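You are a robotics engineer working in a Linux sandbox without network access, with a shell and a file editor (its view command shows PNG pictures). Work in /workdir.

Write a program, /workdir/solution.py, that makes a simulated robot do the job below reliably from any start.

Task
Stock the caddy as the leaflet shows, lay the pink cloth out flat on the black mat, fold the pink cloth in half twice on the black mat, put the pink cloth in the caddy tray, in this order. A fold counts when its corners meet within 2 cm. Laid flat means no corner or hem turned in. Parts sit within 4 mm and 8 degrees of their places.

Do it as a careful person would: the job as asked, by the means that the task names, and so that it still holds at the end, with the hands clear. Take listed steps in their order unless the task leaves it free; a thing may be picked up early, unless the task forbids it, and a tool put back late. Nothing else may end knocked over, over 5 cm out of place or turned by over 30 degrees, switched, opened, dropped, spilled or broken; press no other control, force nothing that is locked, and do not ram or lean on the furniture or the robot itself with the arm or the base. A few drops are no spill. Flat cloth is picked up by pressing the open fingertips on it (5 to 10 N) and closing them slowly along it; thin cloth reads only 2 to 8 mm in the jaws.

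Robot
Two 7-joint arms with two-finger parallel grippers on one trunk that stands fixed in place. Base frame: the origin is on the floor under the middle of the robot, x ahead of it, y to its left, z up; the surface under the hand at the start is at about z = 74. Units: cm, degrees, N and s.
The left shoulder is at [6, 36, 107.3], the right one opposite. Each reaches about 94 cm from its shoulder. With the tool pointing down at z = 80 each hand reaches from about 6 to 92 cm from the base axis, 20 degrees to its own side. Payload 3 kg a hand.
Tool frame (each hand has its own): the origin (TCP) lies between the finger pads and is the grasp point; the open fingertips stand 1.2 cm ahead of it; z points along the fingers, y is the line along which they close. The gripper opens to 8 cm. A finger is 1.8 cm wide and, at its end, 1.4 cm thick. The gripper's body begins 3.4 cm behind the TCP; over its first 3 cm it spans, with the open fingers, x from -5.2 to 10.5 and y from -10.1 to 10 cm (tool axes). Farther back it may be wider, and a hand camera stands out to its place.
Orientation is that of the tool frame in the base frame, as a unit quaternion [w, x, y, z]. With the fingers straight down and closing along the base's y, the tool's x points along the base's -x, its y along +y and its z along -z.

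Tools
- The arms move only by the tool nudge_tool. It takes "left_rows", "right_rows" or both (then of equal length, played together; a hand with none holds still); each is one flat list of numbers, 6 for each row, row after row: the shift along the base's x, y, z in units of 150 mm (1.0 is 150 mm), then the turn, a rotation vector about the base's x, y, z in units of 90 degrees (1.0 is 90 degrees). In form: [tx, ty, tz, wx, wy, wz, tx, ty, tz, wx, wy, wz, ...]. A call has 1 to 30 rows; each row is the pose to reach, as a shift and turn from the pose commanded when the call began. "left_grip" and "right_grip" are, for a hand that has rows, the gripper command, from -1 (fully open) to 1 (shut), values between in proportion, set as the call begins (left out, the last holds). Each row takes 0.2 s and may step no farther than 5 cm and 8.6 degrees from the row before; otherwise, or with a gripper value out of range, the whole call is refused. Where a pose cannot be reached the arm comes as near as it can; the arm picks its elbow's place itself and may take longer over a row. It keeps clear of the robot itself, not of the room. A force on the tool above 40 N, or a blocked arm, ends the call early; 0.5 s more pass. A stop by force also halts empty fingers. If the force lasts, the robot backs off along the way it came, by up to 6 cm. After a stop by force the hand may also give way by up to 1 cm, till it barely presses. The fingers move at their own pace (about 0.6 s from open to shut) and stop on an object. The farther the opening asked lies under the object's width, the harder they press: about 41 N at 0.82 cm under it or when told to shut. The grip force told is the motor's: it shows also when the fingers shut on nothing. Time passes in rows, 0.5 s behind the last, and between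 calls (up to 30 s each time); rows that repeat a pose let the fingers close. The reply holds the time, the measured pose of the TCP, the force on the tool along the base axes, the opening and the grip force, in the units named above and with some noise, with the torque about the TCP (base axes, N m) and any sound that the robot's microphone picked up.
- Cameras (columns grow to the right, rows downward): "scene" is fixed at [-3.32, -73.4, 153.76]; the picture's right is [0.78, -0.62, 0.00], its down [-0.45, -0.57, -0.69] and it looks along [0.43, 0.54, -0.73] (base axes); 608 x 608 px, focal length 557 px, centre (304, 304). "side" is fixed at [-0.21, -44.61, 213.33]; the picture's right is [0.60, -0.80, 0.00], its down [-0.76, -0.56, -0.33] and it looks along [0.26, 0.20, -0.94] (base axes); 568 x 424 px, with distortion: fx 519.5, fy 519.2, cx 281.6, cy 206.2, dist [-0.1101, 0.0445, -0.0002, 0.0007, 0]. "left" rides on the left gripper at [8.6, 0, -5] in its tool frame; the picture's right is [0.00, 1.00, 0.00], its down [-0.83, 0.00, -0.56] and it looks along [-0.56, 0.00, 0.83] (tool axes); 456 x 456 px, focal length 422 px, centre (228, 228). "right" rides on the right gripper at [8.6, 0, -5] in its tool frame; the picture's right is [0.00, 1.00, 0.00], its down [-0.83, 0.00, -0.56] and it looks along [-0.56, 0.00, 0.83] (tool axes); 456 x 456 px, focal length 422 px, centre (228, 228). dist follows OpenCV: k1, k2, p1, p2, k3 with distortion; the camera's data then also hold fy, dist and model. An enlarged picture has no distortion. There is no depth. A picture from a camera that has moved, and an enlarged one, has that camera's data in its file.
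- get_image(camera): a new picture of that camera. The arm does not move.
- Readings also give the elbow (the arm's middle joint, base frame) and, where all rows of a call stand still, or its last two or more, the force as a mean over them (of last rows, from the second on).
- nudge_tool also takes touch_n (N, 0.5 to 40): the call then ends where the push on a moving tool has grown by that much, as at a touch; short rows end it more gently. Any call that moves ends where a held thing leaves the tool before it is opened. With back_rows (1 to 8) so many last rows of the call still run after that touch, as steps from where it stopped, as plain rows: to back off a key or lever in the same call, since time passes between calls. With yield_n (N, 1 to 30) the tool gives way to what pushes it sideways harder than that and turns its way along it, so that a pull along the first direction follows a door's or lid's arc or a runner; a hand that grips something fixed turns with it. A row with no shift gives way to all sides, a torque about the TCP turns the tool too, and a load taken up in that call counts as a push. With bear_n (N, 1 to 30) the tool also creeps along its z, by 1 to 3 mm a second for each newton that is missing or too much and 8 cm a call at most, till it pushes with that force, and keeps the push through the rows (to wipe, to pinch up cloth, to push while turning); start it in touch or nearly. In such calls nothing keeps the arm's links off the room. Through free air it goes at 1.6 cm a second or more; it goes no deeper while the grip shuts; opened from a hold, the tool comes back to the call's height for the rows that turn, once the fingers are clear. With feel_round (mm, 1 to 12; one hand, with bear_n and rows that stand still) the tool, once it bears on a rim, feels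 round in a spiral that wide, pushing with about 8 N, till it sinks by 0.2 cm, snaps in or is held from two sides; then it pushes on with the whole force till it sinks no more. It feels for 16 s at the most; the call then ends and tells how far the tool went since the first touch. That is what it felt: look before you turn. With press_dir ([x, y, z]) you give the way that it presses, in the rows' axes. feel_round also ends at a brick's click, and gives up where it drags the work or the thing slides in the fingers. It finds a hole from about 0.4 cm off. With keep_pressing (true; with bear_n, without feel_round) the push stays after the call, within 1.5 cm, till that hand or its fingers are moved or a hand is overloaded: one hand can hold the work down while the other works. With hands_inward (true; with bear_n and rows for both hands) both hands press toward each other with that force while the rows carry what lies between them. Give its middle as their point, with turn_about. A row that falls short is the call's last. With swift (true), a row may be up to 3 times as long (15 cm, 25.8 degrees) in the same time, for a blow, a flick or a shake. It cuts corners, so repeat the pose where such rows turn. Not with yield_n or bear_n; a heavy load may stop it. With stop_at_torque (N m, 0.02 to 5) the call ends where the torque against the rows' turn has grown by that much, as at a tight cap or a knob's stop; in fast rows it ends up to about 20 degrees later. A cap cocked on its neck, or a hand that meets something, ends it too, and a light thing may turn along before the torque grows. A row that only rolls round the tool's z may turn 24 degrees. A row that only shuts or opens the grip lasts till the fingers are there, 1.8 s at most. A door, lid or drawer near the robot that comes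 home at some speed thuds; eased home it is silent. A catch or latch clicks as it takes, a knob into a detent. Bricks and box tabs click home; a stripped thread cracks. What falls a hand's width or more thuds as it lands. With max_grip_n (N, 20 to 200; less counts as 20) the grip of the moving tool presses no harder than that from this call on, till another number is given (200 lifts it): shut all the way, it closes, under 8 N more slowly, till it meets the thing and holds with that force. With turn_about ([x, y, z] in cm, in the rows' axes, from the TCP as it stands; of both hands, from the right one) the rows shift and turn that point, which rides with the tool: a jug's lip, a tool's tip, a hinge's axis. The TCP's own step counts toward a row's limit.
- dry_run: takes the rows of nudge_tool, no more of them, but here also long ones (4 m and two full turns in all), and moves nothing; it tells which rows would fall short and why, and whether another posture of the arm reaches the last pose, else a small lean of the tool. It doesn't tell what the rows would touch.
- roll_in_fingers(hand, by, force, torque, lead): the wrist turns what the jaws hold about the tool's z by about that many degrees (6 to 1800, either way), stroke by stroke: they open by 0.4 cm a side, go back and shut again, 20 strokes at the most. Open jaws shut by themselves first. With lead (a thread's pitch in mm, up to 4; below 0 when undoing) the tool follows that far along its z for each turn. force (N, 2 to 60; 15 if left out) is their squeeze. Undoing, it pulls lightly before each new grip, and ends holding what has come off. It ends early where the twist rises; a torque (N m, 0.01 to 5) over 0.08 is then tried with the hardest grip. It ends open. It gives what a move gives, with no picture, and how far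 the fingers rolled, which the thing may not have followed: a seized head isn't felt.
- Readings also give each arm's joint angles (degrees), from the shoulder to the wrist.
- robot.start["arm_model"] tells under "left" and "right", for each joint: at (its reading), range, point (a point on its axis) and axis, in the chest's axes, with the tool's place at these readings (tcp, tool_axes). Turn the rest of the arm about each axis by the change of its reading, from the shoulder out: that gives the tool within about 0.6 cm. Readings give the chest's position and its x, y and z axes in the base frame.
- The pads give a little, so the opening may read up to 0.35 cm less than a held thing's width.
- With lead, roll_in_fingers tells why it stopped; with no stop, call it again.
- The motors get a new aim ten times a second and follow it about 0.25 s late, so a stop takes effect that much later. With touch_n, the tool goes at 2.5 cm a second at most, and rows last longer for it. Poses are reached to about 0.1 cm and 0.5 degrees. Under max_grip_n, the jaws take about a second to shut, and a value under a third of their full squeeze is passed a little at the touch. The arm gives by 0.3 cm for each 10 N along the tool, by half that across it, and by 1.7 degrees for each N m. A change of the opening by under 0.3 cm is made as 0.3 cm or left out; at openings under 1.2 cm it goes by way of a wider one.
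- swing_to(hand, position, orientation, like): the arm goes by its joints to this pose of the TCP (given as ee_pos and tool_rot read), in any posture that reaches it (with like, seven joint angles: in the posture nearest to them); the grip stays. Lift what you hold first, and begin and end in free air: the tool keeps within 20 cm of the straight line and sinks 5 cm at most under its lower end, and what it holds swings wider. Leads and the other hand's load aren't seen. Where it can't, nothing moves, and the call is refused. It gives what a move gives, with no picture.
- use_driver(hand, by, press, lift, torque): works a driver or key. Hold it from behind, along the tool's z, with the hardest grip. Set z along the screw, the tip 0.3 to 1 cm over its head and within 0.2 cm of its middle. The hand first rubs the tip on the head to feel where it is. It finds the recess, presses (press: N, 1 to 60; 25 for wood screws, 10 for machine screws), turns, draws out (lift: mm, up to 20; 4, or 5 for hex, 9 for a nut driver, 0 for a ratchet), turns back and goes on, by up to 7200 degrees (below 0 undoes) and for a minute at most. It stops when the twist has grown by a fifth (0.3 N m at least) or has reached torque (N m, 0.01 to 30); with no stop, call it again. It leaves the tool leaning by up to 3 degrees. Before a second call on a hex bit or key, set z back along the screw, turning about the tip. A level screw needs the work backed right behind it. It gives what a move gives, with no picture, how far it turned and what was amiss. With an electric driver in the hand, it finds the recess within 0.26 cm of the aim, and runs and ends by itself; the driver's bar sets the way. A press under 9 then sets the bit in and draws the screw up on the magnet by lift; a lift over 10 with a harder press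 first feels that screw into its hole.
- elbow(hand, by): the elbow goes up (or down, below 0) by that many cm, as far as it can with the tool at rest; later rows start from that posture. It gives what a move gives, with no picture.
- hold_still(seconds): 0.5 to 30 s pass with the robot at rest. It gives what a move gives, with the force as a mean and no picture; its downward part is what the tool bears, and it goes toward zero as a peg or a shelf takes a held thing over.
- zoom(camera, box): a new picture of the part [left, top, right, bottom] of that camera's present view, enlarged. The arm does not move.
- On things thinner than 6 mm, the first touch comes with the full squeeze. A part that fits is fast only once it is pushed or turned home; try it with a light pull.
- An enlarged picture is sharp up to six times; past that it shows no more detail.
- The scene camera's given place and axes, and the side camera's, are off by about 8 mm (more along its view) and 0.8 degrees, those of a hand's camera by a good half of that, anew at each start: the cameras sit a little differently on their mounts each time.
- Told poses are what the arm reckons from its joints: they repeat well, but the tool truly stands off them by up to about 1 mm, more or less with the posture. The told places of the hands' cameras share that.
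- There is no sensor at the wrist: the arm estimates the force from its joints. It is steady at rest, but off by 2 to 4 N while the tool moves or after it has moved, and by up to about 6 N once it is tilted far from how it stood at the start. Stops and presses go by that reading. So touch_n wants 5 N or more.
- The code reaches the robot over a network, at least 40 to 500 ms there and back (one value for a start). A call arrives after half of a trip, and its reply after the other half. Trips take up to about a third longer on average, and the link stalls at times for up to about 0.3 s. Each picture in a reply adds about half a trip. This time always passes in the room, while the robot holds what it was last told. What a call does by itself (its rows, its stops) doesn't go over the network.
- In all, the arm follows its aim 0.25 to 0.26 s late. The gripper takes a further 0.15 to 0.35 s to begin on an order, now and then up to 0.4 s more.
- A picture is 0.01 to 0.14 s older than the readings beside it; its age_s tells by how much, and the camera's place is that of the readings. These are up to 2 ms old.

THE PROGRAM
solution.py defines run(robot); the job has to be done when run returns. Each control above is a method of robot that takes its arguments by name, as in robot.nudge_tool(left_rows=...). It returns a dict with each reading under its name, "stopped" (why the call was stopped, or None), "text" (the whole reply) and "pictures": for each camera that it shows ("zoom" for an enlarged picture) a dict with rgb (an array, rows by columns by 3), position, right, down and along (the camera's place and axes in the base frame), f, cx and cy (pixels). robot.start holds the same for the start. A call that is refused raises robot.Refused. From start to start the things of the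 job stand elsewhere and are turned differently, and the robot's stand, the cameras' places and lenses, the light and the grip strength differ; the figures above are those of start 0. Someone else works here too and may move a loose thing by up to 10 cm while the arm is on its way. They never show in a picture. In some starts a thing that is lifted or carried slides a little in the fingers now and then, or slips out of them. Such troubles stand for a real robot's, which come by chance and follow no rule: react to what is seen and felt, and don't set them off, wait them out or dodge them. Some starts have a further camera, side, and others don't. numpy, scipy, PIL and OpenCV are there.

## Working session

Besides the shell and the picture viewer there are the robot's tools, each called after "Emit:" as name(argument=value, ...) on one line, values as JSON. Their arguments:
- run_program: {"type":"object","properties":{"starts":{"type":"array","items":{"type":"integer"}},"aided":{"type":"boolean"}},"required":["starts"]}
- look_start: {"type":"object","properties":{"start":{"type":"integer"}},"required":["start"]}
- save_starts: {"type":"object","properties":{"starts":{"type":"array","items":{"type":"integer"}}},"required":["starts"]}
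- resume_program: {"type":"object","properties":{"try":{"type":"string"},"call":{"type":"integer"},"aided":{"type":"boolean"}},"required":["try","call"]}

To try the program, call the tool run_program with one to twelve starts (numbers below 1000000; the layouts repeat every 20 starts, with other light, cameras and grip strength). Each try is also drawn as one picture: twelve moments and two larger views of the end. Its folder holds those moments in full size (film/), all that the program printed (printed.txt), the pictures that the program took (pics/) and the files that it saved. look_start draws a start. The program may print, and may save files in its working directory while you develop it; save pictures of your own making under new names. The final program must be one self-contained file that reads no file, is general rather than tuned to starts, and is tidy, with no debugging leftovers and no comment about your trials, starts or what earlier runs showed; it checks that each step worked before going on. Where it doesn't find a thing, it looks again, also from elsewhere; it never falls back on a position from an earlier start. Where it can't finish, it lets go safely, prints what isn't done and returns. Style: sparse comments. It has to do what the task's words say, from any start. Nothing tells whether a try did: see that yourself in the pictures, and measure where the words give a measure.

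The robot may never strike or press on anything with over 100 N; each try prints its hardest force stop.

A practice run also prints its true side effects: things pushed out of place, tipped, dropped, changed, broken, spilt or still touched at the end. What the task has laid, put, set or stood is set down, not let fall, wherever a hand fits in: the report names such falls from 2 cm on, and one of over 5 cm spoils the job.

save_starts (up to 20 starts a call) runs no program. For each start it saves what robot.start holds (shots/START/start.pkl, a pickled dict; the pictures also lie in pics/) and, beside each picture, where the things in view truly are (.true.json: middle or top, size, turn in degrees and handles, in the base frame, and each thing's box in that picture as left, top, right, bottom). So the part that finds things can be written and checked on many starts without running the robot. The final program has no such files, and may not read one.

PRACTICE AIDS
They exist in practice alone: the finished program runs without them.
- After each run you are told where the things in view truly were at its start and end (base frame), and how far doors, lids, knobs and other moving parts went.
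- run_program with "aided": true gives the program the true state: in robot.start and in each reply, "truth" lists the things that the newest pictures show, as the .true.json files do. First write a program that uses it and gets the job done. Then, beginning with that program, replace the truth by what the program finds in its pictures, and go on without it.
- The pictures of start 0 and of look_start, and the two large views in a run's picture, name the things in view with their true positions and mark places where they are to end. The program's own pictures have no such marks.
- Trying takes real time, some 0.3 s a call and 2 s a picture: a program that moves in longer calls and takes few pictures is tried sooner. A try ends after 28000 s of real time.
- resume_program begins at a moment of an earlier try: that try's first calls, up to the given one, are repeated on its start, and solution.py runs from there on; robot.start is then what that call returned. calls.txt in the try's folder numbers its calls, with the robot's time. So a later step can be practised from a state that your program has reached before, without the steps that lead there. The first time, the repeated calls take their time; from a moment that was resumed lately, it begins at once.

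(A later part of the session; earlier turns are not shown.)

```bash
cd /workdir && for s in 192 193 194 195 196 197 198 199 200 203 205 207; do echo "== $s"; tail -n 1 runs/112_start$s/calls.txt | cut -c1-80; cat runs/112_start$s/printed.txt | head -40; done
```

```text
== 192
404 899.0 s swing_to
cloth: the open corner feels +0.7 mm thicker than the middle
cloth: the open corner feels +1.0 mm thicker than the middle
the job is done
== 193
297 622.8 s swing_to
cloth: the open corner feels +0.8 mm thicker than the middle
cloth: the open corner feels +0.9 mm thicker than the middle
the job is done
== 194
310 615.3 s nudge_tool
cloth: the open corner feels +1.2 mm thicker than the middle
cloth: the open corner feels +0.5 mm thicker than the middle
the job is done
== 195
425 1041.6 s nudge_tool
cloth: the fingers did not get hold of the cloth; trying again
cloth: two opposite corners were not found; trying again
cloth: the open corner feels +0.6 mm thicker than the middle
cloth: the open corner feels +0.8 mm thicker than the middle
the job is done
== 196
348 765.4 s swing_to
cloth: the open corner feels +0.9 mm thicker than the middle
cloth: the open corner feels +1.1 mm thicker than the middle
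the job is done
== 197
290 587.8 s nudge_tool
cloth: the open corner feels +0.8 mm thicker than the middle
cloth: the open corner feels +0.8 mm thicker than the middle
the job is done
== 198
424 953.1 s swing_to
cloth: the fingers did not get hold of the cloth; trying again
cloth: the open corner feels +0.5 mm thicker than the middle
cloth: the open corner feels +0.7 mm thicker than the middle
the job is done
== 199
338 709.0 s swing_to
cloth: the open corner feels +1.0 mm thicker than the middle
cloth: the open corner feels +0.8 mm thicker than the middle
the job is done
== 200
407 936.0 s nudge_tool
cloth: the open corner feels +0.9 mm thicker than the middle
cloth: the open corner feels +0.7 mm thicker than the middle
the job is done
== 203
119 225.8 s swing_to
spray bottle: the hand did not get to its place: stopped in row 4 (right hand): the held thing left the tool; the commanded pose is now the measured one; trying again
glue stick: the hand did not get to its place: stopped in row 4 (right hand): the held thing left the tool; the commanded pose is now the measured one; trying again
glue stick: it has been moved; trying again
glue stick: it has been moved; trying again
glue stick: it has been moved; trying again
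glue stick: it has been moved; trying again
glue stick: it has been moved; trying again
stopping: the glue stick is not in the caddy
not done: stock the caddy; lay the cloth flat on the mat; fold the cloth twice, corner on corner; put the cloth in the tray
== 205
1891 4827.2 s nudge_tool
cloth: the fingers did not get hold of the cloth; trying again
cloth: the fingers did not get hold of the cloth; trying again
cloth: two opposite corners were not found; trying again
cloth: the fingers did not get hold of the fold; starting over
cloth: the fingers did not get hold of both layers; starting over
cloth: the fingers did not get hold of the cloth; trying again
cloth: the fingers did not get hold of both layers; starting over
cloth: the fingers did not get hold of both layers; starting over
cloth: the open corner feels +1.4 mm thicker than the middle
cloth: the open corner feels +5.0 mm thicker than the middle
cloth: a layer has slipped back from the corner; starting over
cloth: the open corner feels +0.8 mm thicker than the middle
cloth: the open corner feels +0.0 mm thicker than the middle
cloth: a layer has slipped back from the corner; starting over
cloth: the open corner feels +1.2 mm thicker than the middle
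cloth: the open corner feels +0.9 mm thicker than the middle
the job is done
== 207
1169 2693.3 s swing_to
cloth: the cloth slipped out of the fingers; trying again
cloth: stopped in row 2 (left hand): the arm was blocked (arm near the other arm); the commanded pose is now the measured one; starting over
cloth: the fingers did not get hold of both layers; starting over
cloth: stopped in row 2 (left hand): the arm was blocked (arm near the other arm); the commanded pose is now the measured one; starting over
cloth: the fingers did not get hold of both layers; starting over
cloth: the hand did not get to its place: out of reach; trying again
cloth: the hand did not get to its place: out of reach; trying again
cloth: the hand did not get to its place: out of reach; trying again
cloth: the hand did not get to its place: out of reach; trying again
cloth: the hand did not get to its place: out of reach; trying again
cloth: the hand did not get to its place: out of reach; trying again
cloth: the hand did not get to its place: out of reach; trying again
cloth: the hand did not get to its place: out of reach; trying again
stopping: the cloth does not lie flat
not done: lay the cloth flat on the mat; fold the cloth twice, corner on corner; put the cloth in the tray
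```

```bash
cd /workdir && ls runs/112_start199 runs/112_start199/pics | head -30; ls runs | tail -30; cat src2/b_vision.py | sed -n 1,276p
```

```text
runs/112_start199:
calls.txt
film
film.png
pics
printed.txt
solution.py

runs/112_start199/pics:
000_left.json
000_left.png
000_right.json
000_right.png
000_scene.json
000_scene.png
000_side.json
000_side.png
002_left.json
002_left.png
003_right.json
003_right.png
006_left.json
006_left.png
007_right.json
007_right.png
009_left.json
009_left.png
010_right.json
010_right.png
013_left.json
110_start151
110_start152
110_start153
110_start154
110_start155
110_start156
111_start160
111_start161
111_start162
111_start163
111_start164
111_start165
111_start166
111_start168
111_start169
111_start170
111_start171
111_start172
112_start192
112_start193
112_start194
112_start195
112_start196
112_start197
112_start198
112_start199
112_start200
112_start203
112_start205
112_start207


# ---------------------------------------------------------------- pictures

TABLE = 74.0
MAT_TOP = TABLE + 0.3
DECK = TABLE + 3.3


class View:
    """A picture of a hand camera. mount is the camera's shift and turn from its told place, in its own axes."""

    def __init__(self, picture, mount, opening=8.0):
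        self.rgb = np.asarray(picture["rgb"], np.float32)[..., :3]
        self.smooth = cv2.GaussianBlur(self.rgb, (0, 0), 0.8)
        self.hsv = cv2.cvtColor(self.smooth, cv2.COLOR_RGB2HSV)
        self.f = picture["f"]
        self.centre = vec(picture["cx"], picture["cy"]) - 0.5
        self.told_place = vec(*picture["position"])
        self.told_axes = np.array([picture["right"], picture["down"], picture["along"]], float).T
        self.remount(mount)
        rows, cols = np.indices(self.rgb.shape[:2])
        across, down = np.abs(cols - self.centre[0]) / self.f, (rows - self.centre[1]) / self.f
        self.clear = (down < 0.27) | (across < (opening / 2 - 0.4) / 11)

    def remount(self, mount):
        self.place = self.told_place + self.told_axes @ mount[:3]
        self.axes = self.told_axes @ Rotation.from_rotvec(mount[3:], degrees=True).as_matrix()

    def project(self, xy, z):
        xy = np.asarray(xy, float)
        points = np.concatenate([xy, np.broadcast_to(z, xy.shape[:-1])[..., None]], -1)
        local = (points - self.place) @ self.axes
        return self.centre + self.f * local[..., :2] / np.maximum(local[..., 2:], 1e-3)

    def ground(self, pixels, z):
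        flat = (np.asarray(pixels, float) - self.centre) / self.f
        rays = np.concatenate([flat, np.ones_like(flat[..., :1])], -1) @ self.axes.T
        return self.place[:2] + rays[..., :2] * ((z - self.place[2]) / np.minimum(rays[..., 2], -1e-3))[..., None]

    def sample(self, image, xy, z):
        """The image's values at points of the level z (xy: rows by columns by 2); 0 outside the picture."""
        return cv2.remap(image.astype(np.float32), self.project(xy, z).astype(np.float32), None, cv2.INTER_LINEAR)

    def sees(self, xy, z):
        return self.sample(self.clear, xy, z) > 0.99

    def hue_mask(self, low, high, saturation):
        hue, sat, value = cv2.split(self.hsv)
        return ((hue - low) % 360 <= (high - low) % 360) & (sat > saturation) & (value > 20) & self.clear

    def table_mask(self):
        return self.hue_mask(72, 190, 0.1)

    def dark_mask(self):
        """What is dark and grey; a shadow on the table keeps the table's tint."""
        red, green, _ = cv2.split(self.smooth)
        table, tint = self.table_mask(), (green - red) / (green + red + 1)
        if table.sum() < 500:
            return np.zeros_like(table)
        lit = table & (green > 0.7 * np.percentile(green[table], 97))
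        grey = (np.ptp(self.smooth, axis=2) < 0.24 * self.hsv[..., 2] + 2) & (tint < np.median(tint[lit]) - 0.06)
        return grey & (green < 0.68 * np.median(green[lit])) & self.clear


class Plan:
    """A grid over a part of a level plane; rows run along x and columns along y."""

    def __init__(self, centre, half, cell):
        self.cell = cell
        self.origin = np.asarray(centre, float) - half
        steps = np.arange(int(2 * half / cell) + 1) * cell
        self.xy = self.origin + np.stack(np.meshgrid(steps, steps, indexing="ij"), -1)

    def outlines(self, mask):
        """The outlines of the mask's pieces, largest first, counter-clockwise."""
        found, _ = cv2.findContours(mask.astype(np.uint8), cv2.RETR_EXTERNAL, cv2.CHAIN_APPROX_NONE)
        found = [self.origin + c[:, 0, ::-1] * self.cell for c in sorted(found, key=cv2.contourArea, reverse=True)]
        return [c if signed_area(c) > 0 else c[::-1] for c in found if len(c) > 8]

    def filled(self, outline):
        cells = np.round((outline - self.origin)[:, ::-1] / self.cell).astype(np.int32)
        return cv2.fillPoly(np.zeros(self.xy.shape[:2], np.uint8), [cells], 1)

    def disc(self, radius):
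        n = 2 * int(round(radius / self.cell)) + 1
        return cv2.getStructuringElement(cv2.MORPH_ELLIPSE, (n, n))

    def opened(self, mask, radius):
        return cv2.morphologyEx(mask.astype(np.uint8), cv2.MORPH_OPEN, self.disc(radius)) > 0

    def closed(self, mask, radius):
        return cv2.morphologyEx(mask.astype(np.uint8), cv2.MORPH_CLOSE, self.disc(radius)) > 0

    def at(self, image, xy):
        index = np.clip(np.round((np.asarray(xy) - self.origin) / self.cell).astype(int), 0, len(image) - 1)
        return image[index[..., 0], index[..., 1]]


def signed_area(outline):
    return float(cross(outline, np.roll(outline, -1, 0)).sum() / 2)


class Box:
    """A rectangle on the table. Its u axis is the one nearest to the base's x."""

    def __init__(self, centre, yaw, size):
        quarter = round(yaw / 90)
        self.centre = np.asarray(centre, float)
        self.yaw = yaw - 90 * quarter
        self.size = np.asarray(size, float)[::-1 if quarter % 2 else 1]
        self.u, self.v = heading(self.yaw), heading(self.yaw + 90)

    @classmethod
    def around(cls, points):
        centre, size, yaw = cv2.minAreaRect(np.asarray(points, np.float32))
        return cls(centre, yaw, size)

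    def point(self, u, v):
        return self.centre + np.multiply.outer(u, self.u) + np.multiply.outer(v, self.v)

    def local(self, xy):
        return (np.asarray(xy) - self.centre) @ np.array([self.u, self.v]).T

    def corners(self):
        return self.point(vec(-1, 1, 1, -1) * self.size[0] / 2, vec(-1, -1, 1, 1) * self.size[1] / 2)

    def sides(self):
        """The outward normal, distance from the middle and half length of each side."""
        a, b = self.size / 2
        return [(self.u, a, b), (self.v, b, a), (-self.u, a, b), (-self.v, b, a)]


def find_mat(views):
    """The box round the largest dark patch that the table surrounds, and whether all of it was in view."""
    plan = Plan((60, 0), 75, 0.4)
    dark = sum(v.sample(v.dark_mask(), plan.xy, MAT_TOP) for v in views)
    table = sum(v.sample(v.table_mask(), plan.xy, MAT_TOP) for v in views)
    seen = sum(v.sees(plan.xy, MAT_TOP).astype(int) for v in views)
    best, best_score = (None, False), 0
    for outline in plan.outlines(plan.opened(dark > 0.45 * np.maximum(seen, 1), 2.0))[:6]:
        box = Box.around(outline)
        rims = [box.centre + n * (d + 1.8) + np.outer(np.linspace(-h, h, 20), (-n[1], n[0])) for n, d, h in box.sides()]
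        framed = [np.mean(plan.at(table, rim) > 0.5) for rim in rims]
        score = signed_area(outline) * np.mean(framed) ** 2
        if box.size.max() < 48 and score > max(best_score, 30):
            best, best_score = (box, min(framed) > 0.3 and box.size.min() > 0.9 * box.size.max()), score
    return best


def mat_edge_pixels(view, mat, window):
    """For each side of the mat, the pixels at which its edge shows against the table."""
    across = np.arange(-window - 0.6, window + 0.6, 0.04)
    dark, table = view.dark_mask(), view.table_mask()
    found = []
    for normal, distance, half in mat.sides():
        along = np.arange(-half + 2, half - 2, 0.8)
        xy = mat.centre + np.outer(along, (-normal[1], normal[0]))[:, None] + np.outer(distance + across, normal)
        green = view.sample(view.rgb[..., 1], xy, MAT_TOP)
        inside, outside = view.sample(dark, xy, MAT_TOP), view.sample(table, xy, MAT_TOP)
        slope = ndimage.gaussian_filter1d(green, 2.5, axis=1, order=1)
        fit = (np.roll(inside, 12, 1) > 0.9) & (np.roll(outside, -12, 1) > 0.9)
        slope = np.where(fit, slope, 0)[:, 14:-14]
        peak = slope.argmax(1)
        good = slope.max(1) > 1.5
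        found.append(view.project(xy[np.arange(len(xy)), peak + 14][good], MAT_TOP))
    return found


def calibrate(views, mat, mounts):
    """Fits the hand cameras' mounts and the mat's place so that all views agree on the mat's edges."""
    def unpack(x):
        return Box(x[12:14], x[14], x[15:17]), {LEFT: x[:6], RIGHT: x[6:12]}

    def residuals(x):
        box, trial = unpack(x)
        errors = [x[:12] / 0.45]
        for (hand, view), sides in zip(views, edges):
            view.remount(trial[hand])
            for (normal, distance, _), pixels in zip(box.sides(), sides):
                flank_shows = (view.place[:2] - box.centre) @ normal > distance
                xy = view.ground(pixels, TABLE if flank_shows else MAT_TOP)
                errors.append(((xy - box.centre) @ normal - distance) / 0.15)
        return np.concatenate(errors)

    x = np.concatenate([mounts[LEFT], mounts[RIGHT], mat.centre, [mat.yaw], mat.size])
    for window in (2.2, 0.6):
        mat, mounts = unpack(x)
        for hand, view in views:
            view.remount(mounts[hand])
        edges = [mat_edge_pixels(view, mat, window) for _, view in views]
        x = optimize.least_squares(residuals, x, loss="soft_l1", f_scale=1.0).x
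    errors = np.abs(residuals(x)[12:]) * 0.15
    sound = min(sum(map(len, side)) for side in zip(*edges)) > 10 and abs(x[15] - x[16]) < 1
    return (*unpack(x), float(np.median(errors)) if sound else np.inf)


def find_caddy(view):
    """The box round the caddy and whether all of it is in view."""
    plan = Plan(view.ground(view.centre, DECK), 45, 0.2)
    orange = plan.closed(view.sample(view.hue_mask(8, 42, 0.5), plan.xy, DECK) > 0.5, 0.6)
    cloth = view.sample(pink_mask(view), plan.xy, DECK) > 0.5
    for rim in plan.outlines(orange)[:3]:
        orange |= cloth & (plan.filled(cv2.convexHull(rim.astype(np.float32))[:, 0]) > 0)
    inner = cv2.erode(view.sees(plan.xy, DECK).astype(np.uint8), plan.disc(0.6))
    for outline in plan.outlines(plan.opened(plan.closed(orange, 0.6), 1.6))[:1]:
        if signed_area(outline) > 60:
            return Box.around(outline), plan.at(inner, outline).mean() > 0.97
    return None, False


def find_hole(view, near, radius, search):
    """The middle of the hole of this radius in the caddy's deck within search of near, or None."""
    plan = Plan(near, search + radius + 1, 0.08)
    light = np.log(view.sample(view.smooth[..., :2].sum(2), plan.xy, DECK) + 20)
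    deck = view.sample(view.hue_mask(8, 46, 0.4), plan.xy, DECK)
    spokes = np.array([heading(a) for a in np.arange(0, 360, 10)])
    score = np.zeros_like(light)
    for spoke in spokes:
        inner, outer = (tuple(-np.round(spoke * (radius + d) / plan.cell).astype(int)) for d in (-0.16, 0.16))
        step = np.roll(light, outer, (0, 1)) - np.roll(light, inner, (0, 1))
        score += np.clip(step / 0.25, -1, 1) * np.roll(deck, outer, (0, 1)) / len(spokes)
    score[np.linalg.norm(plan.xy - near, axis=2) > search] = 0
    if score.max() < 0.65:
        return None
    centre = plan.xy.reshape(-1, 2)[score.argmax()]
    xy = centre + spokes[:, None] * (radius + np.arange(-0.45, 0.45, 0.02))[:, None]
    slope = ndimage.gaussian_filter1d(view.sample(view.rgb[..., :2].sum(2), xy, DECK), 2.5, axis=1, order=1)[:, 8:-8]
    rim = xy[np.arange(len(xy)), slope.argmax(1) + 8]
    fit = optimize.least_squares(lambda c: np.linalg.norm(rim - c[:2], axis=1) - c[2], [*centre, radius],
                                 loss="cauchy", f_scale=0.03).x
    return fit[:2] if abs(fit[2] - radius) < 0.12 else None


# cap: heights and radii of the coloured top; grip: the TCP's height over the part's foot; hole: its hole's radius
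Part = namedtuple("Part", "name hue saturation cap diameter height grip hole")
PARTS = (
    Part("spray bottle", (200, 242), 0.3, ((10.1, 0.72), (11.5, 0.72)), 3.8, 11.5, 8.4, 2.0),
    Part("glue stick", (246, 305), 0.2, ((5.8, 1.35), (9.2, 1.35)), 2.7, 9.2, 8.5, 1.45),
    Part("oil dropper", (33, 66), 0.42, ((5.2, 0.95), (6.2, 0.95), (8.8, 0.3)), 1.9, 8.8, 6.1, 1.05),
    Part("tube of needles", (345, 15), 0.42, ((3.4, 0.7), (8.6, 0.75)), 1.5, 8.6, 7.0, 0.8),
)


def part_mask(view, part):
    low, high = part.hue
    orange = view.hue_mask(12, 40, 0.6)
    if 30 < low < 60 and orange.sum() > 4000:
        low = max(low, np.median(view.hsv[orange][:, 0]) + 8)
    return view.hue_mask(low, high, part.saturation)


def find_part(view, part, foot=TABLE):
    """Places where the part may stand, best first, each with how well a patch of its colour matches its cap."""
    level = foot + np.mean([z for z, _ in part.cap])
    scale = view.f / norm(view.place - vec(*view.ground(view.centre, level), level))
    gap = cv2.getStructuringElement(cv2.MORPH_ELLIPSE, (2 * int(0.2 * scale) + 1,) * 2)
    mask = cv2.morphologyEx(part_mask(view, part).astype(np.uint8), cv2.MORPH_CLOSE, gap)
    mask = cv2.morphologyEx(mask, cv2.MORPH_OPEN, gap)
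    _, labels, stats, centroids = cv2.connectedComponentsWithStats(mask)
    ring = np.array([heading(a) for a in range(0, 360, 15)])
    places = []
    for k in np.argsort(-stats[1:, cv2.CC_STAT_AREA])[:8] + 1:
        area = stats[k, cv2.CC_STAT_AREA]
        target = xy = view.ground(centroids[k], level)
        if area < 20 or norm(xy - view.place[:2]) > 70:
            continue
        for _ in range(3):
            cap = np.concatenate([view.project(xy + r * ring, foot + z) for z, r in part.cap])
            hull = cv2.convexHull(cap.astype(np.float32))
            m = cv2.moments(hull)
            xy = xy + target - view.ground(vec(m["m10"], m["m01"]) / m["m00"], level)
        model = cv2.fillConvexPoly(np.zeros_like(mask), np.round(hull * 16).astype(np.int32), 1, shift=4) > 0
        common = (model & (labels == k)).sum()
        places.append((xy, common / (max(model.sum(), m["m00"]) + area - common)))
    return sorted((p for p in places if p[1] > 0.12), key=lambda p: -p[1])
```

```bash
cd /workdir && ls runs/112_start203/pics | tail -30; cat runs/112_start203/calls.txt | tail -75 | tr '\n' ';'; echo; sed -n '1085,1125p' runs/112_start207/calls.txt | tr '\n' ';'; ls runs/112_start207/pics | tail -12
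```

```text
103_right.json
103_right.png
106_right.json
106_right.png
110_right.json
110_right.png
113_right.json
113_right.png
115_right.json
115_right.png
117_right.json
117_right.png
122_right.json
122_right.png
125_right.json
125_right.png
127_right.json
127_right.png
129_right.json
129_right.png
134_right.json
134_right.png
136_right.json
136_right.png
138_right.json
138_right.png
141_right.json
141_right.png
145_right.json
145_right.png
45 88.6 s get_image;46 90.5 s nudge_tool;47 94.2 s nudge_tool;48 96.2 s nudge_tool;49 100.7 s nudge_tool;50 104.5 s nudge_tool;51 106.3 s nudge_tool;52 108.2 s nudge_tool;53 108.7 s get_image;54 110.3 s nudge_tool;55 110.8 s get_image;56 113.5 s nudge_tool;57 114.0 s get_image;58 116.3 s nudge_tool;59 116.8 s get_image;60 118.5 s nudge_tool;61 122.1 s nudge_tool;62 124.1 s nudge_tool;63 125.8 s nudge_tool;64 127.8 s nudge_tool;65 129.0 s nudge_tool;66 131.6 s nudge_tool;67 132.2 s get_image;68 135.9 s nudge_tool;69 136.4 s get_image;70 139.0 s nudge_tool;71 139.5 s get_image;72 141.8 s nudge_tool;73 142.2 s get_image;74 143.9 s nudge_tool;75 145.2 s nudge_tool;76 148.1 s nudge_tool;77 148.6 s get_image;78 152.2 s nudge_tool;79 152.7 s get_image;80 155.2 s nudge_tool;81 155.8 s get_image;82 158.1 s nudge_tool;83 158.6 s get_image;84 160.3 s nudge_tool;85 161.5 s nudge_tool;86 164.5 s nudge_tool;87 165.0 s get_image;88 170.0 s nudge_tool;89 170.4 s get_image;90 173.7 s nudge_tool;91 174.3 s get_image;92 176.6 s nudge_tool;93 177.1 s get_image;94 178.8 s nudge_tool;95 180.0 s nudge_tool;96 182.8 s nudge_tool;97 183.3 s get_image;98 190.3 s nudge_tool;99 190.8 s get_image;100 193.3 s nudge_tool;101 193.8 s get_image;102 196.1 s nudge_tool;103 196.6 s get_image;104 198.3 s nudge_tool;105 199.5 s nudge_tool;106 202.3 s nudge_tool;107 203.1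 s get_image;108 207.6 s nudge_tool;109 208.1 s get_image;110 210.6 s nudge_tool;111 211.1 s get_image;112 213.4 s nudge_tool;113 213.9 s get_image;114 215.6 s nudge_tool;115 216.8 s nudge_tool;116 219.8 s nudge_tool;117 220.3 s get_image;118 224.0 s nudge_tool;119 225.8 s swing_to;
1085 2571.4 s nudge_tool;1086 2572.4 s elbow;1087 2573.5 s elbow;1088 2574.4 s nudge_tool;1089 2574.6 s get_image;1090 2579.4 s nudge_tool;1091 2581.1 s nudge_tool;1092 2582.1 s elbow;1093 2583.1 s elbow;1094 2584.1 s nudge_tool;1095 2585.5 s nudge_tool;1096 2586.5 s elbow;1097 2587.6 s elbow;1098 2588.5 s nudge_tool;1099 2588.7 s get_image;1100 2593.0 s nudge_tool;1101 2594.0 s elbow;1102 2595.1 s elbow;1103 2596.0 s nudge_tool;1104 2596.2 s get_image;1105 2604.4 s nudge_tool;1106 2605.5 s elbow;1107 2606.5 s elbow;1108 2607.5 s nudge_tool;1109 2607.7 s get_image;1110 2613.5 s nudge_tool;1111 2614.6 s elbow;1112 2615.6 s elbow;1113 2616.5 s nudge_tool;1114 2616.7 s get_image;1115 2618.4 s nudge_tool;1116 2619.9 s nudge_tool;1117 2621.0 s elbow;1118 2622.0 s elbow;1119 2622.9 s nudge_tool;1120 2624.4 s nudge_tool;1121 2625.4 s elbow;1122 2626.4 s elbow;1123 2627.4 s nudge_tool;1124 2627.6 s get_image;1125 2630.7 s nudge_tool;897_left.json
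897_left.png
917_right.json
917_right.png
940_left.json
940_left.png
956_left.json
956_left.png
971_left.json
971_left.png
986_left.json
986_left.png
```

View /workdir/runs/112_start203/film.png

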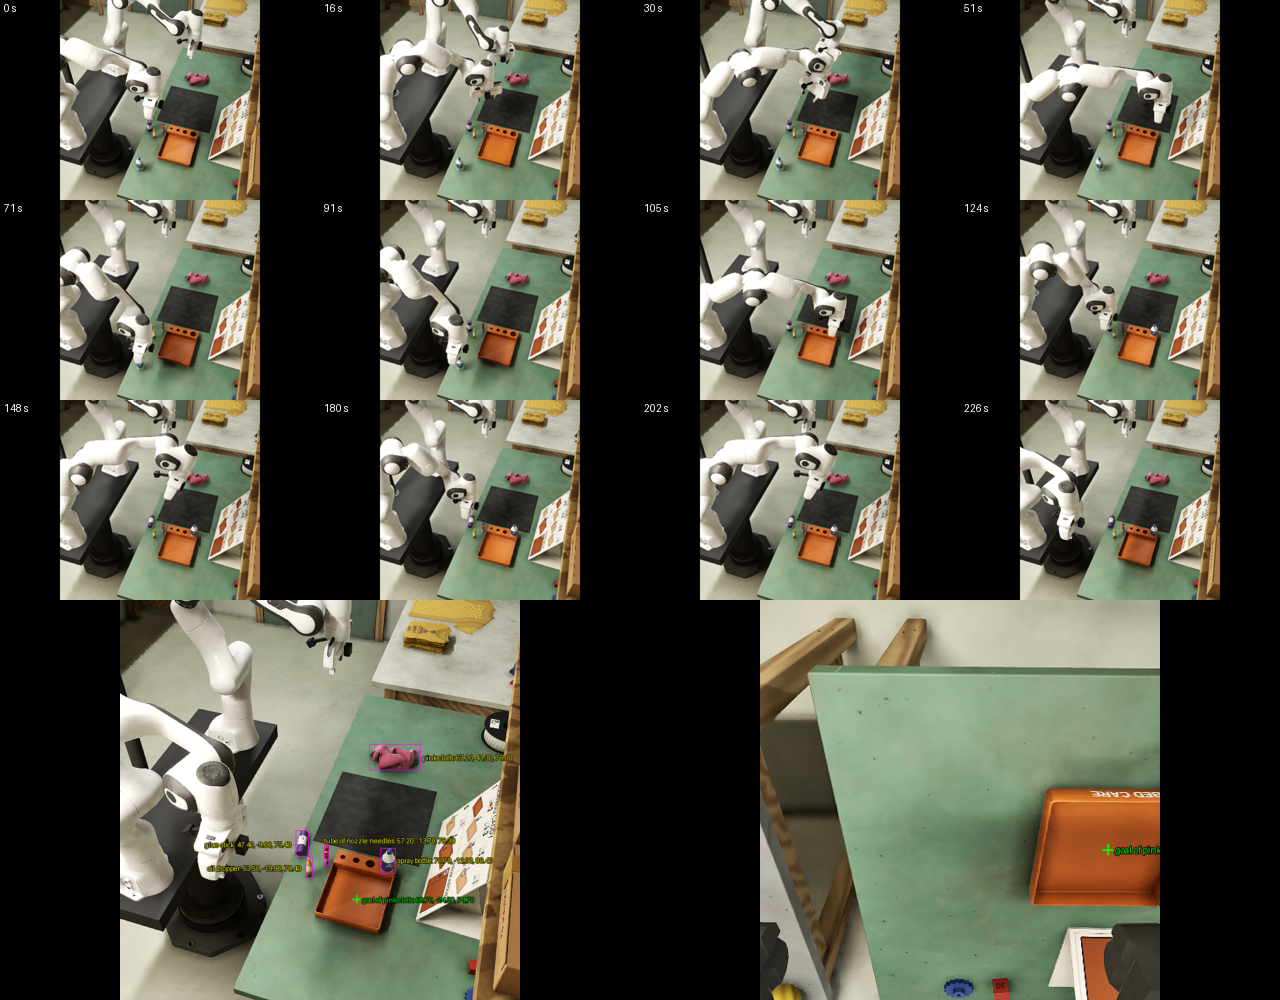

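```bash
cd /workdir && python3 -c "
from PIL import Image
import glob,re
fs=sorted(glob.glob('runs/112_start203/pics/*_right.png'),key=lambda f:int(f.split('/')[-1].split('_')[0]))
print([f.split('/')[-1][:3] for f in fs])
fs=fs[-30:][:15]
W=Image.new('RGB',(5*380,3*380))
for i,f in enumerate(fs): W.paste(Image.open(f).resize((380,380)),((i%5)*380,(i//5)*380))
print(fs)
W.save('v/m203.png')
"; cat runs/112_start207/calls.txt | sed -n '1040,1169p' | awk '{print $4}' | tr '\n' ' '; ls runs/112_start207/film
```

```text
['000', '003', '008', '011', '015', '019', '023', '027', '031', '034', '036', '039', '048', '051', '053', '056', '058', '069', '072', '074', '077', '087', '089', '092', '094', '099', '101', '103', '106', '110', '113', '115', '117', '122', '125', '127', '129', '134', '136', '138', '141', '145']
['runs/112_start203/pics/048_right.png', 'runs/112_start203/pics/051_right.png', 'runs/112_start203/pics/053_right.png', 'runs/112_start203/pics/056_right.png', 'runs/112_start203/pics/058_right.png', 'runs/112_start203/pics/069_right.png', 'runs/112_start203/pics/072_right.png', 'runs/112_start203/pics/074_right.png', 'runs/112_start203/pics/077_right.png', 'runs/112_start203/pics/087_right.png', 'runs/112_start203/pics/089_right.png', 'runs/112_start203/pics/092_right.png', 'runs/112_start203/pics/094_right.png', 'runs/112_start203/pics/099_right.png', 'runs/112_start203/pics/101_right.png']
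nudge_tool nudge_tool elbow elbow nudge_tool nudge_tool elbow elbow nudge_tool get_image nudge_tool elbow elbow nudge_tool get_image nudge_tool elbow elbow nudge_tool get_image nudge_tool elbow elbow nudge_tool get_image nudge_tool nudge_tool elbow elbow nudge_tool nudge_tool elbow elbow nudge_tool get_image nudge_tool elbow elbow nudge_tool get_image nudge_tool elbow elbow nudge_tool get_image nudge_tool elbow elbow nudge_tool get_image nudge_tool nudge_tool elbow elbow nudge_tool nudge_tool elbow elbow nudge_tool get_image nudge_tool elbow elbow nudge_tool get_image nudge_tool elbow elbow nudge_tool get_image nudge_tool elbow elbow nudge_tool get_image nudge_tool nudge_tool elbow elbow nudge_tool nudge_tool elbow elbow nudge_tool get_image nudge_tool elbow elbow nudge_tool get_image nudge_tool elbow elbow nudge_tool get_image nudge_tool elbow elbow nudge_tool get_image nudge_tool nudge_tool elbow elbow nudge_tool nudge_tool elbow elbow nudge_tool get_image nudge_tool elbow elbow nudge_tool get_image nudge_tool elbow elbow nudge_tool get_image nudge_tool elbow elbow nudge_tool get_image nudge_tool elbow elbow nudge_tool swing_to 00_0s.png
01_48s.png
02_125s.png
03_208s.png
04_414s.png
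05_648s.png
06_896s.png
07_1109s.png
08_1531s.png
09_1887s.png
10_2446s.png
11_2693s.png
```

View /workdir/v/m203.png

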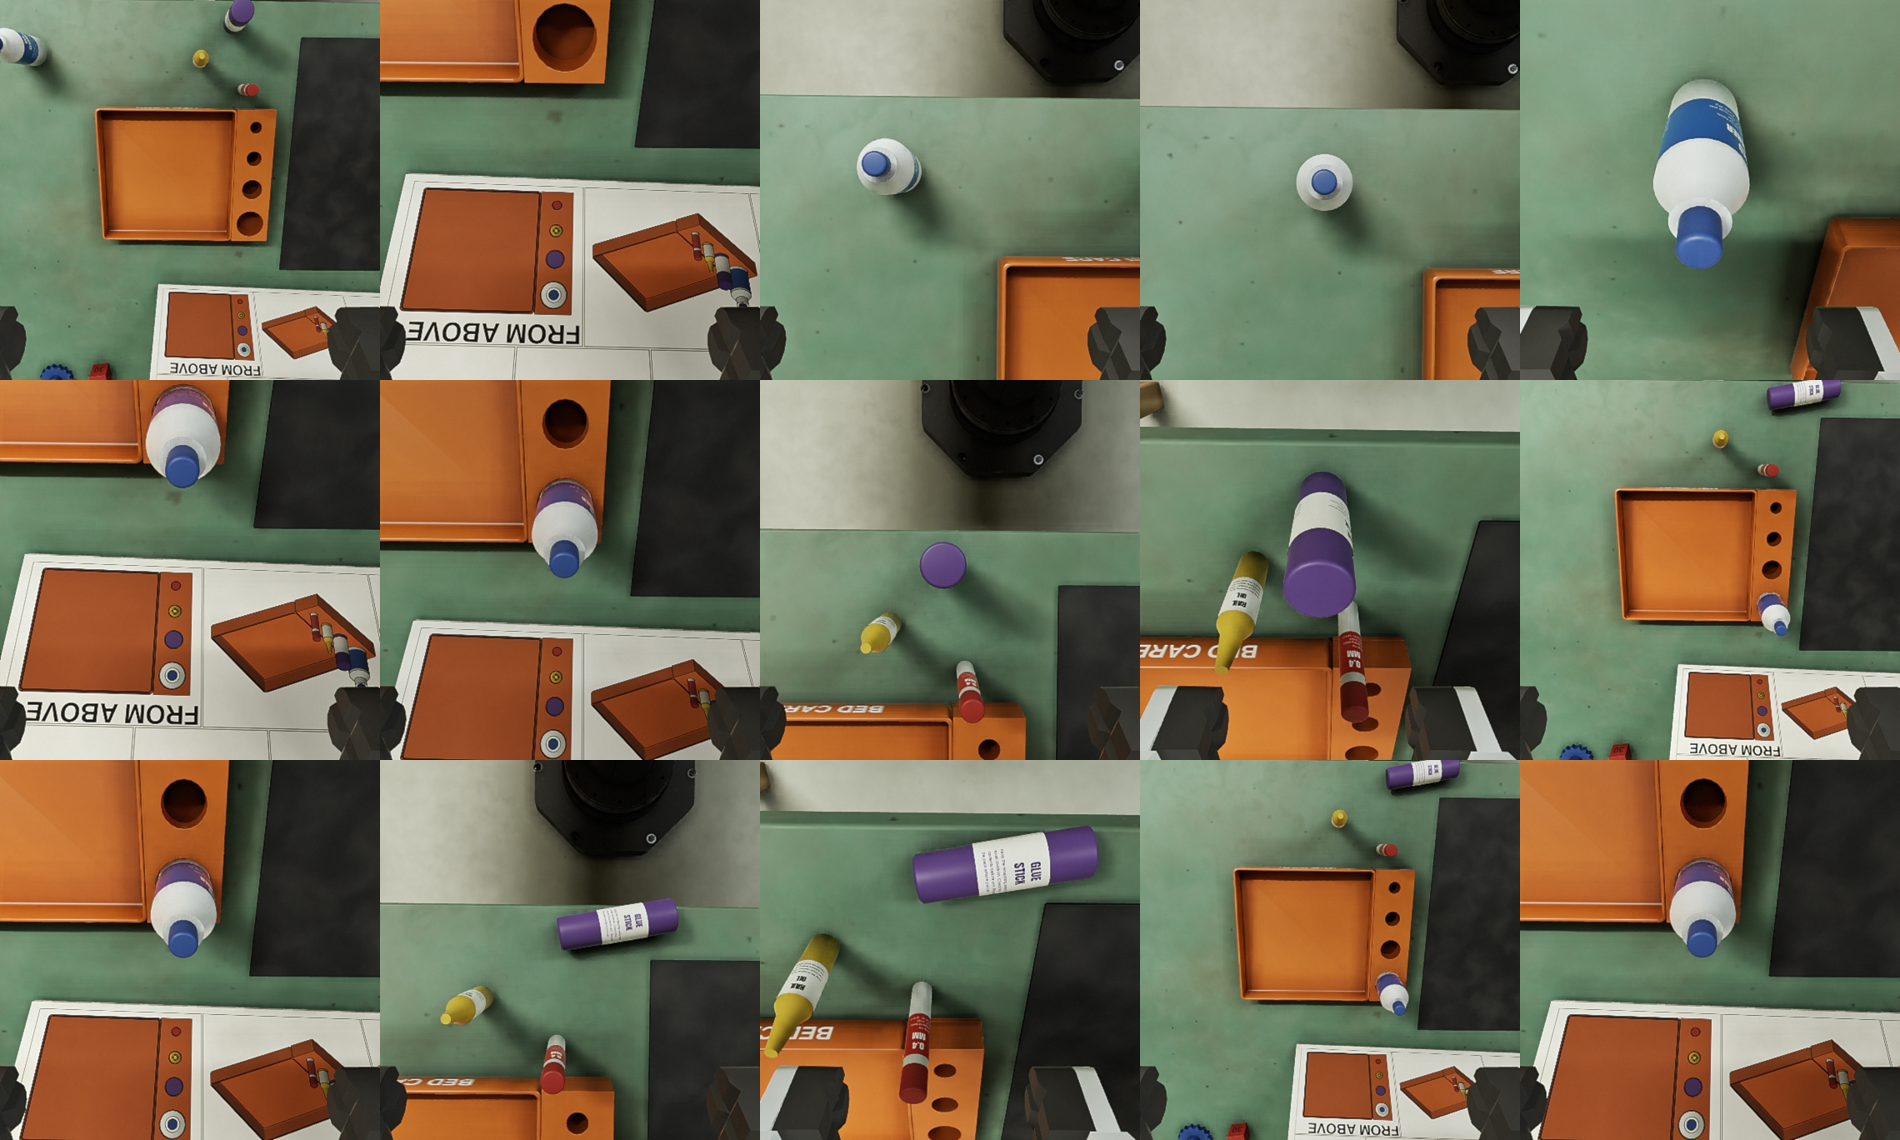

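View /workdir/runs/112_start207/film.png

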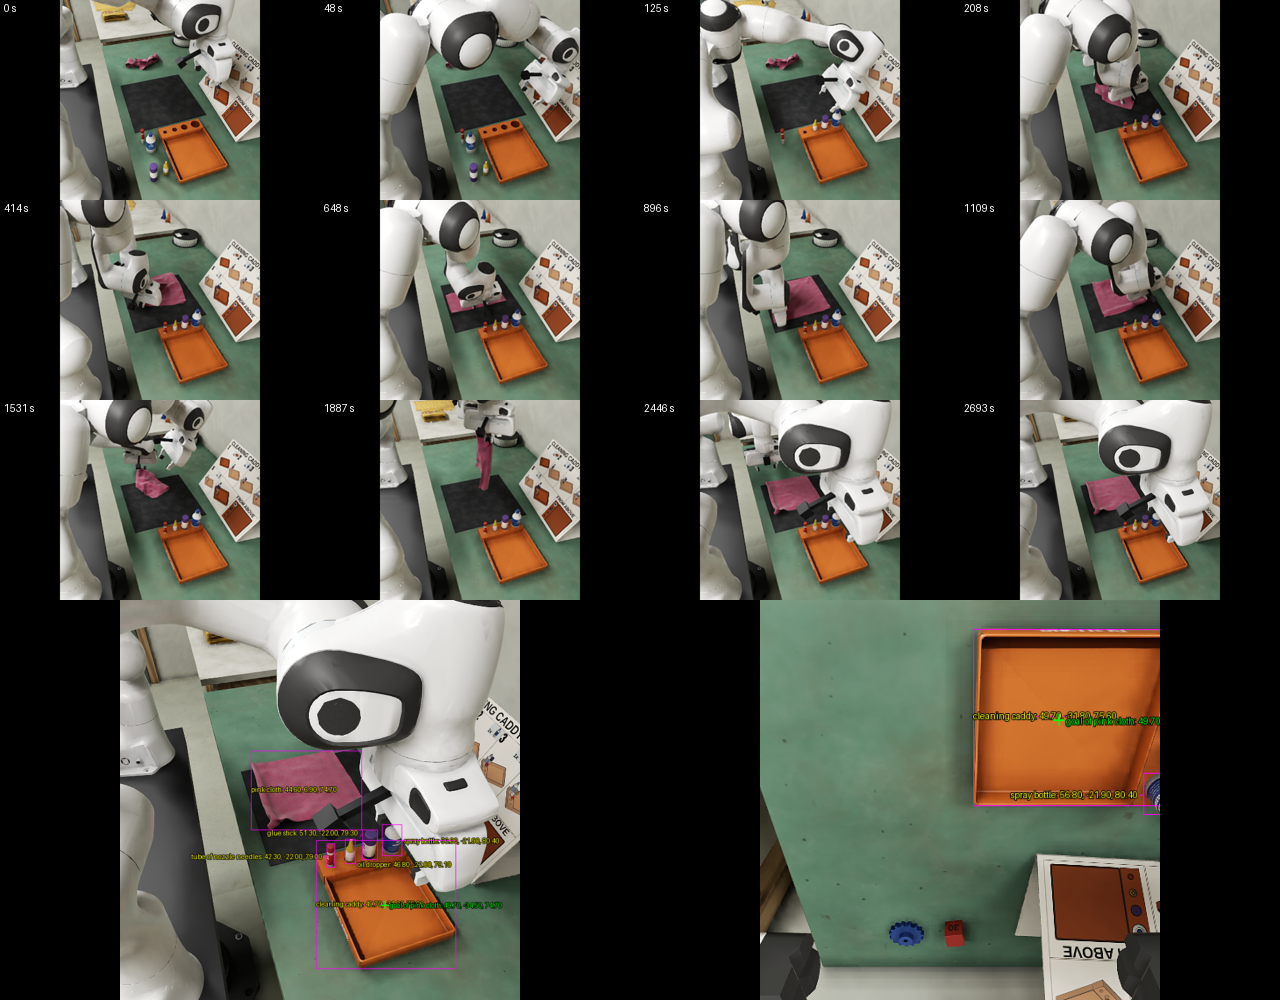

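```bash
cd /workdir && cat src2/t_dev.py | sed -n 1,71p; for s in 160 161 162 163 164 165 166 168 169 170 171 172; do echo "== $s"; grep -E "fold1|fold2|tray|corner|spread|TRUE|true" runs/111_start$s/printed.txt | cut -c1-420 | tail -9; done
```

```text
import pickle, time, os, traceback
np.set_printoptions(precision=1,suppress=True,linewidth=200)
LOG=open('log.txt','w')
def log(*a):
    LOG.write(' '.join(str(round(float(x),2)) if isinstance(x,(float,np.floating)) else str(x).replace('\n','') for x in a)+'\n'); LOG.flush()
class Spy:
    def __init__(s,r):
        s.r=r; s.start=r.start; s.Refused=r.Refused; s.T={t['name']:t for t in r.start.get('truth',[])}; s.t=r.start.get('time',0); s.n=0; s.k=0; s.j={}
        if 'left_ee_pos' not in s.start: s.start=r.hold_still(seconds=0.5); s.n+=1
    def __getattr__(s,n):
        f=getattr(s.r,n)
        def g(**k):
            o=f(**k); s.n+=1
            for t in o.get('truth',[]): s.T[t['name']]=t
            s.t=o.get('time',s.t)
            if o.get('stopped') and ('touch_n' not in k or '40 N' in o['stopped'] or 'left the' in o['stopped']): log('   !',s.t,o['stopped'][:75],[f.name for f in traceback.extract_stack()[-7:-3]],[(o[h+'_ee_pos'],o[h+'_width']) for h in HANDS if h in o['stopped'][:40]])
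            if n in('swing_to','elbow'): log('   ~',s.t,n,k['hand'],np.round(s.j.get(k['hand']+'_joint angles',0)).tolist(),np.round(o[k['hand']+'_joint angles']).tolist())
            if 'left_elbow' in o: s.j=o
            if 'feel_round' in k: log('   feel',o['text'].split('time:')[0][:200],o['right_ee_pos'])
            return o
        return g
    def cloth(s):
        c=s.T.get('pink cloth')
        if not c: return None
        q=np.array(c['own_corners']); d=np.linalg.norm(q[:,None]-q,axis=2)
        return (q.round(1).tolist(),c['lies_open'],c['top_z'],np.sort(d[np.triu_indices(4,1)])[[1,5]].round(1).tolist())
    def note(s,tag,*w):
        rest=[]
        for x in w:
            if isinstance(x,(Shape,View)):
                v=x.view if isinstance(x,Shape) else x
                im=v.rgb.clip(0,255).astype(np.uint8)[...,::-1].copy()
                for y in w:
                    if isinstance(y,np.ndarray) and y.shape[-1]==2:
                        for p in v.project(y.reshape(-1,2),74.4): cv2.circle(im,tuple(int(t) for t in p),3,(0,255,255),1)
                c=s.T.get('pink cloth')
                if c:
                    for i,q in enumerate(c['own_corners']):
                        p=v.project(vec(*q[:2]),q[2]); cv2.drawMarker(im,tuple(int(t) for t in np.clip(p,-999,999)),(255,255,0),cv2.MARKER_CROSS,6)
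                cv2.imwrite(f'n{s.k:02d}_{tag}.png',im); pickle.dump((v.__dict__|{'smooth':None,'hsv':None,'rgb':v.rgb.astype(np.uint8)},c),open(f'n{s.k:02d}_{tag}.pkl','wb')); s.k+=1
                if isinstance(x,Shape): rest.append(f'area {x.area/900:.3f}')
            else: rest.append(x)
        log(f'[{s.n}] {s.t:.0f}',tag,*rest,'|',s.cloth())
def state(B):
    log('STATE',repr(dict(mat=(B.mat.centre.tolist(),float(B.mat.yaw),B.mat.size.tolist()),caddy=(B.caddy.centre.tolist(),float(B.caddy.yaw),B.caddy.size.tolist()),mounts={h:m.tolist() for h,m in B.mounts.items()})))
def watch(B,R):
    of=B.arms.follow
    def follow(paths,**k):
        r=of(paths,**k)
        for h in paths:
            j=np.array(B.arms.reading[h+'_joint angles']); lo=np.array([-164,-99,-164,6,-164,-33,-209]); hi=np.array([164,99,164,174,164,179,119])
            if (np.minimum(j-lo,hi-j)<4).any() and R.t>getattr(B,'warned',0)+15: B.warned=R.t; log('   ! limit',R.t,h,j.round(0).tolist(),B.arms.aim[h].round(0).tolist())
        if r=='out of reach': log('   ! reach',R.t,{h:(p[-1].round(0).tolist(),B.arms.aim[h].round(0).tolist(),round(stretch_of(h,p[-1])),B.arms.reading[h+'_joint angles']) for h,p in paths.items()})
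        return r
    B.arms.follow=follow
def setup(robot,stock=True):
    R=Spy(robot); B=Bench(R); watch(B,R)
    st=STATES.get(f"{robot.start.get('time',0):.1f}")
    if st: B.mat=Box(*st['mat']); B.caddy=Box(*st['caddy']); B.mounts={h:np.array(m) for h,m in st['mounts'].items()}
    else:
        B.survey()
        if stock and R.start.get('time',0)<5: Stocker(B).run()
        else: B.locate_caddy()
    state(B)
    H=Handler(B); op=H.pinch
    def pinch(g,**k):
        try: op(g,**k)
        finally: log('   pinch',{h:(B.arms.aim[h].round(1).tolist(),B.arms.width(h)) for h in g})
    H.pinch=pinch
    return R,B,H
== 160
== 161
== 162
== 163
== 164
== 165
== 166
== 168
== 169
== 170
== 171
== 172
```

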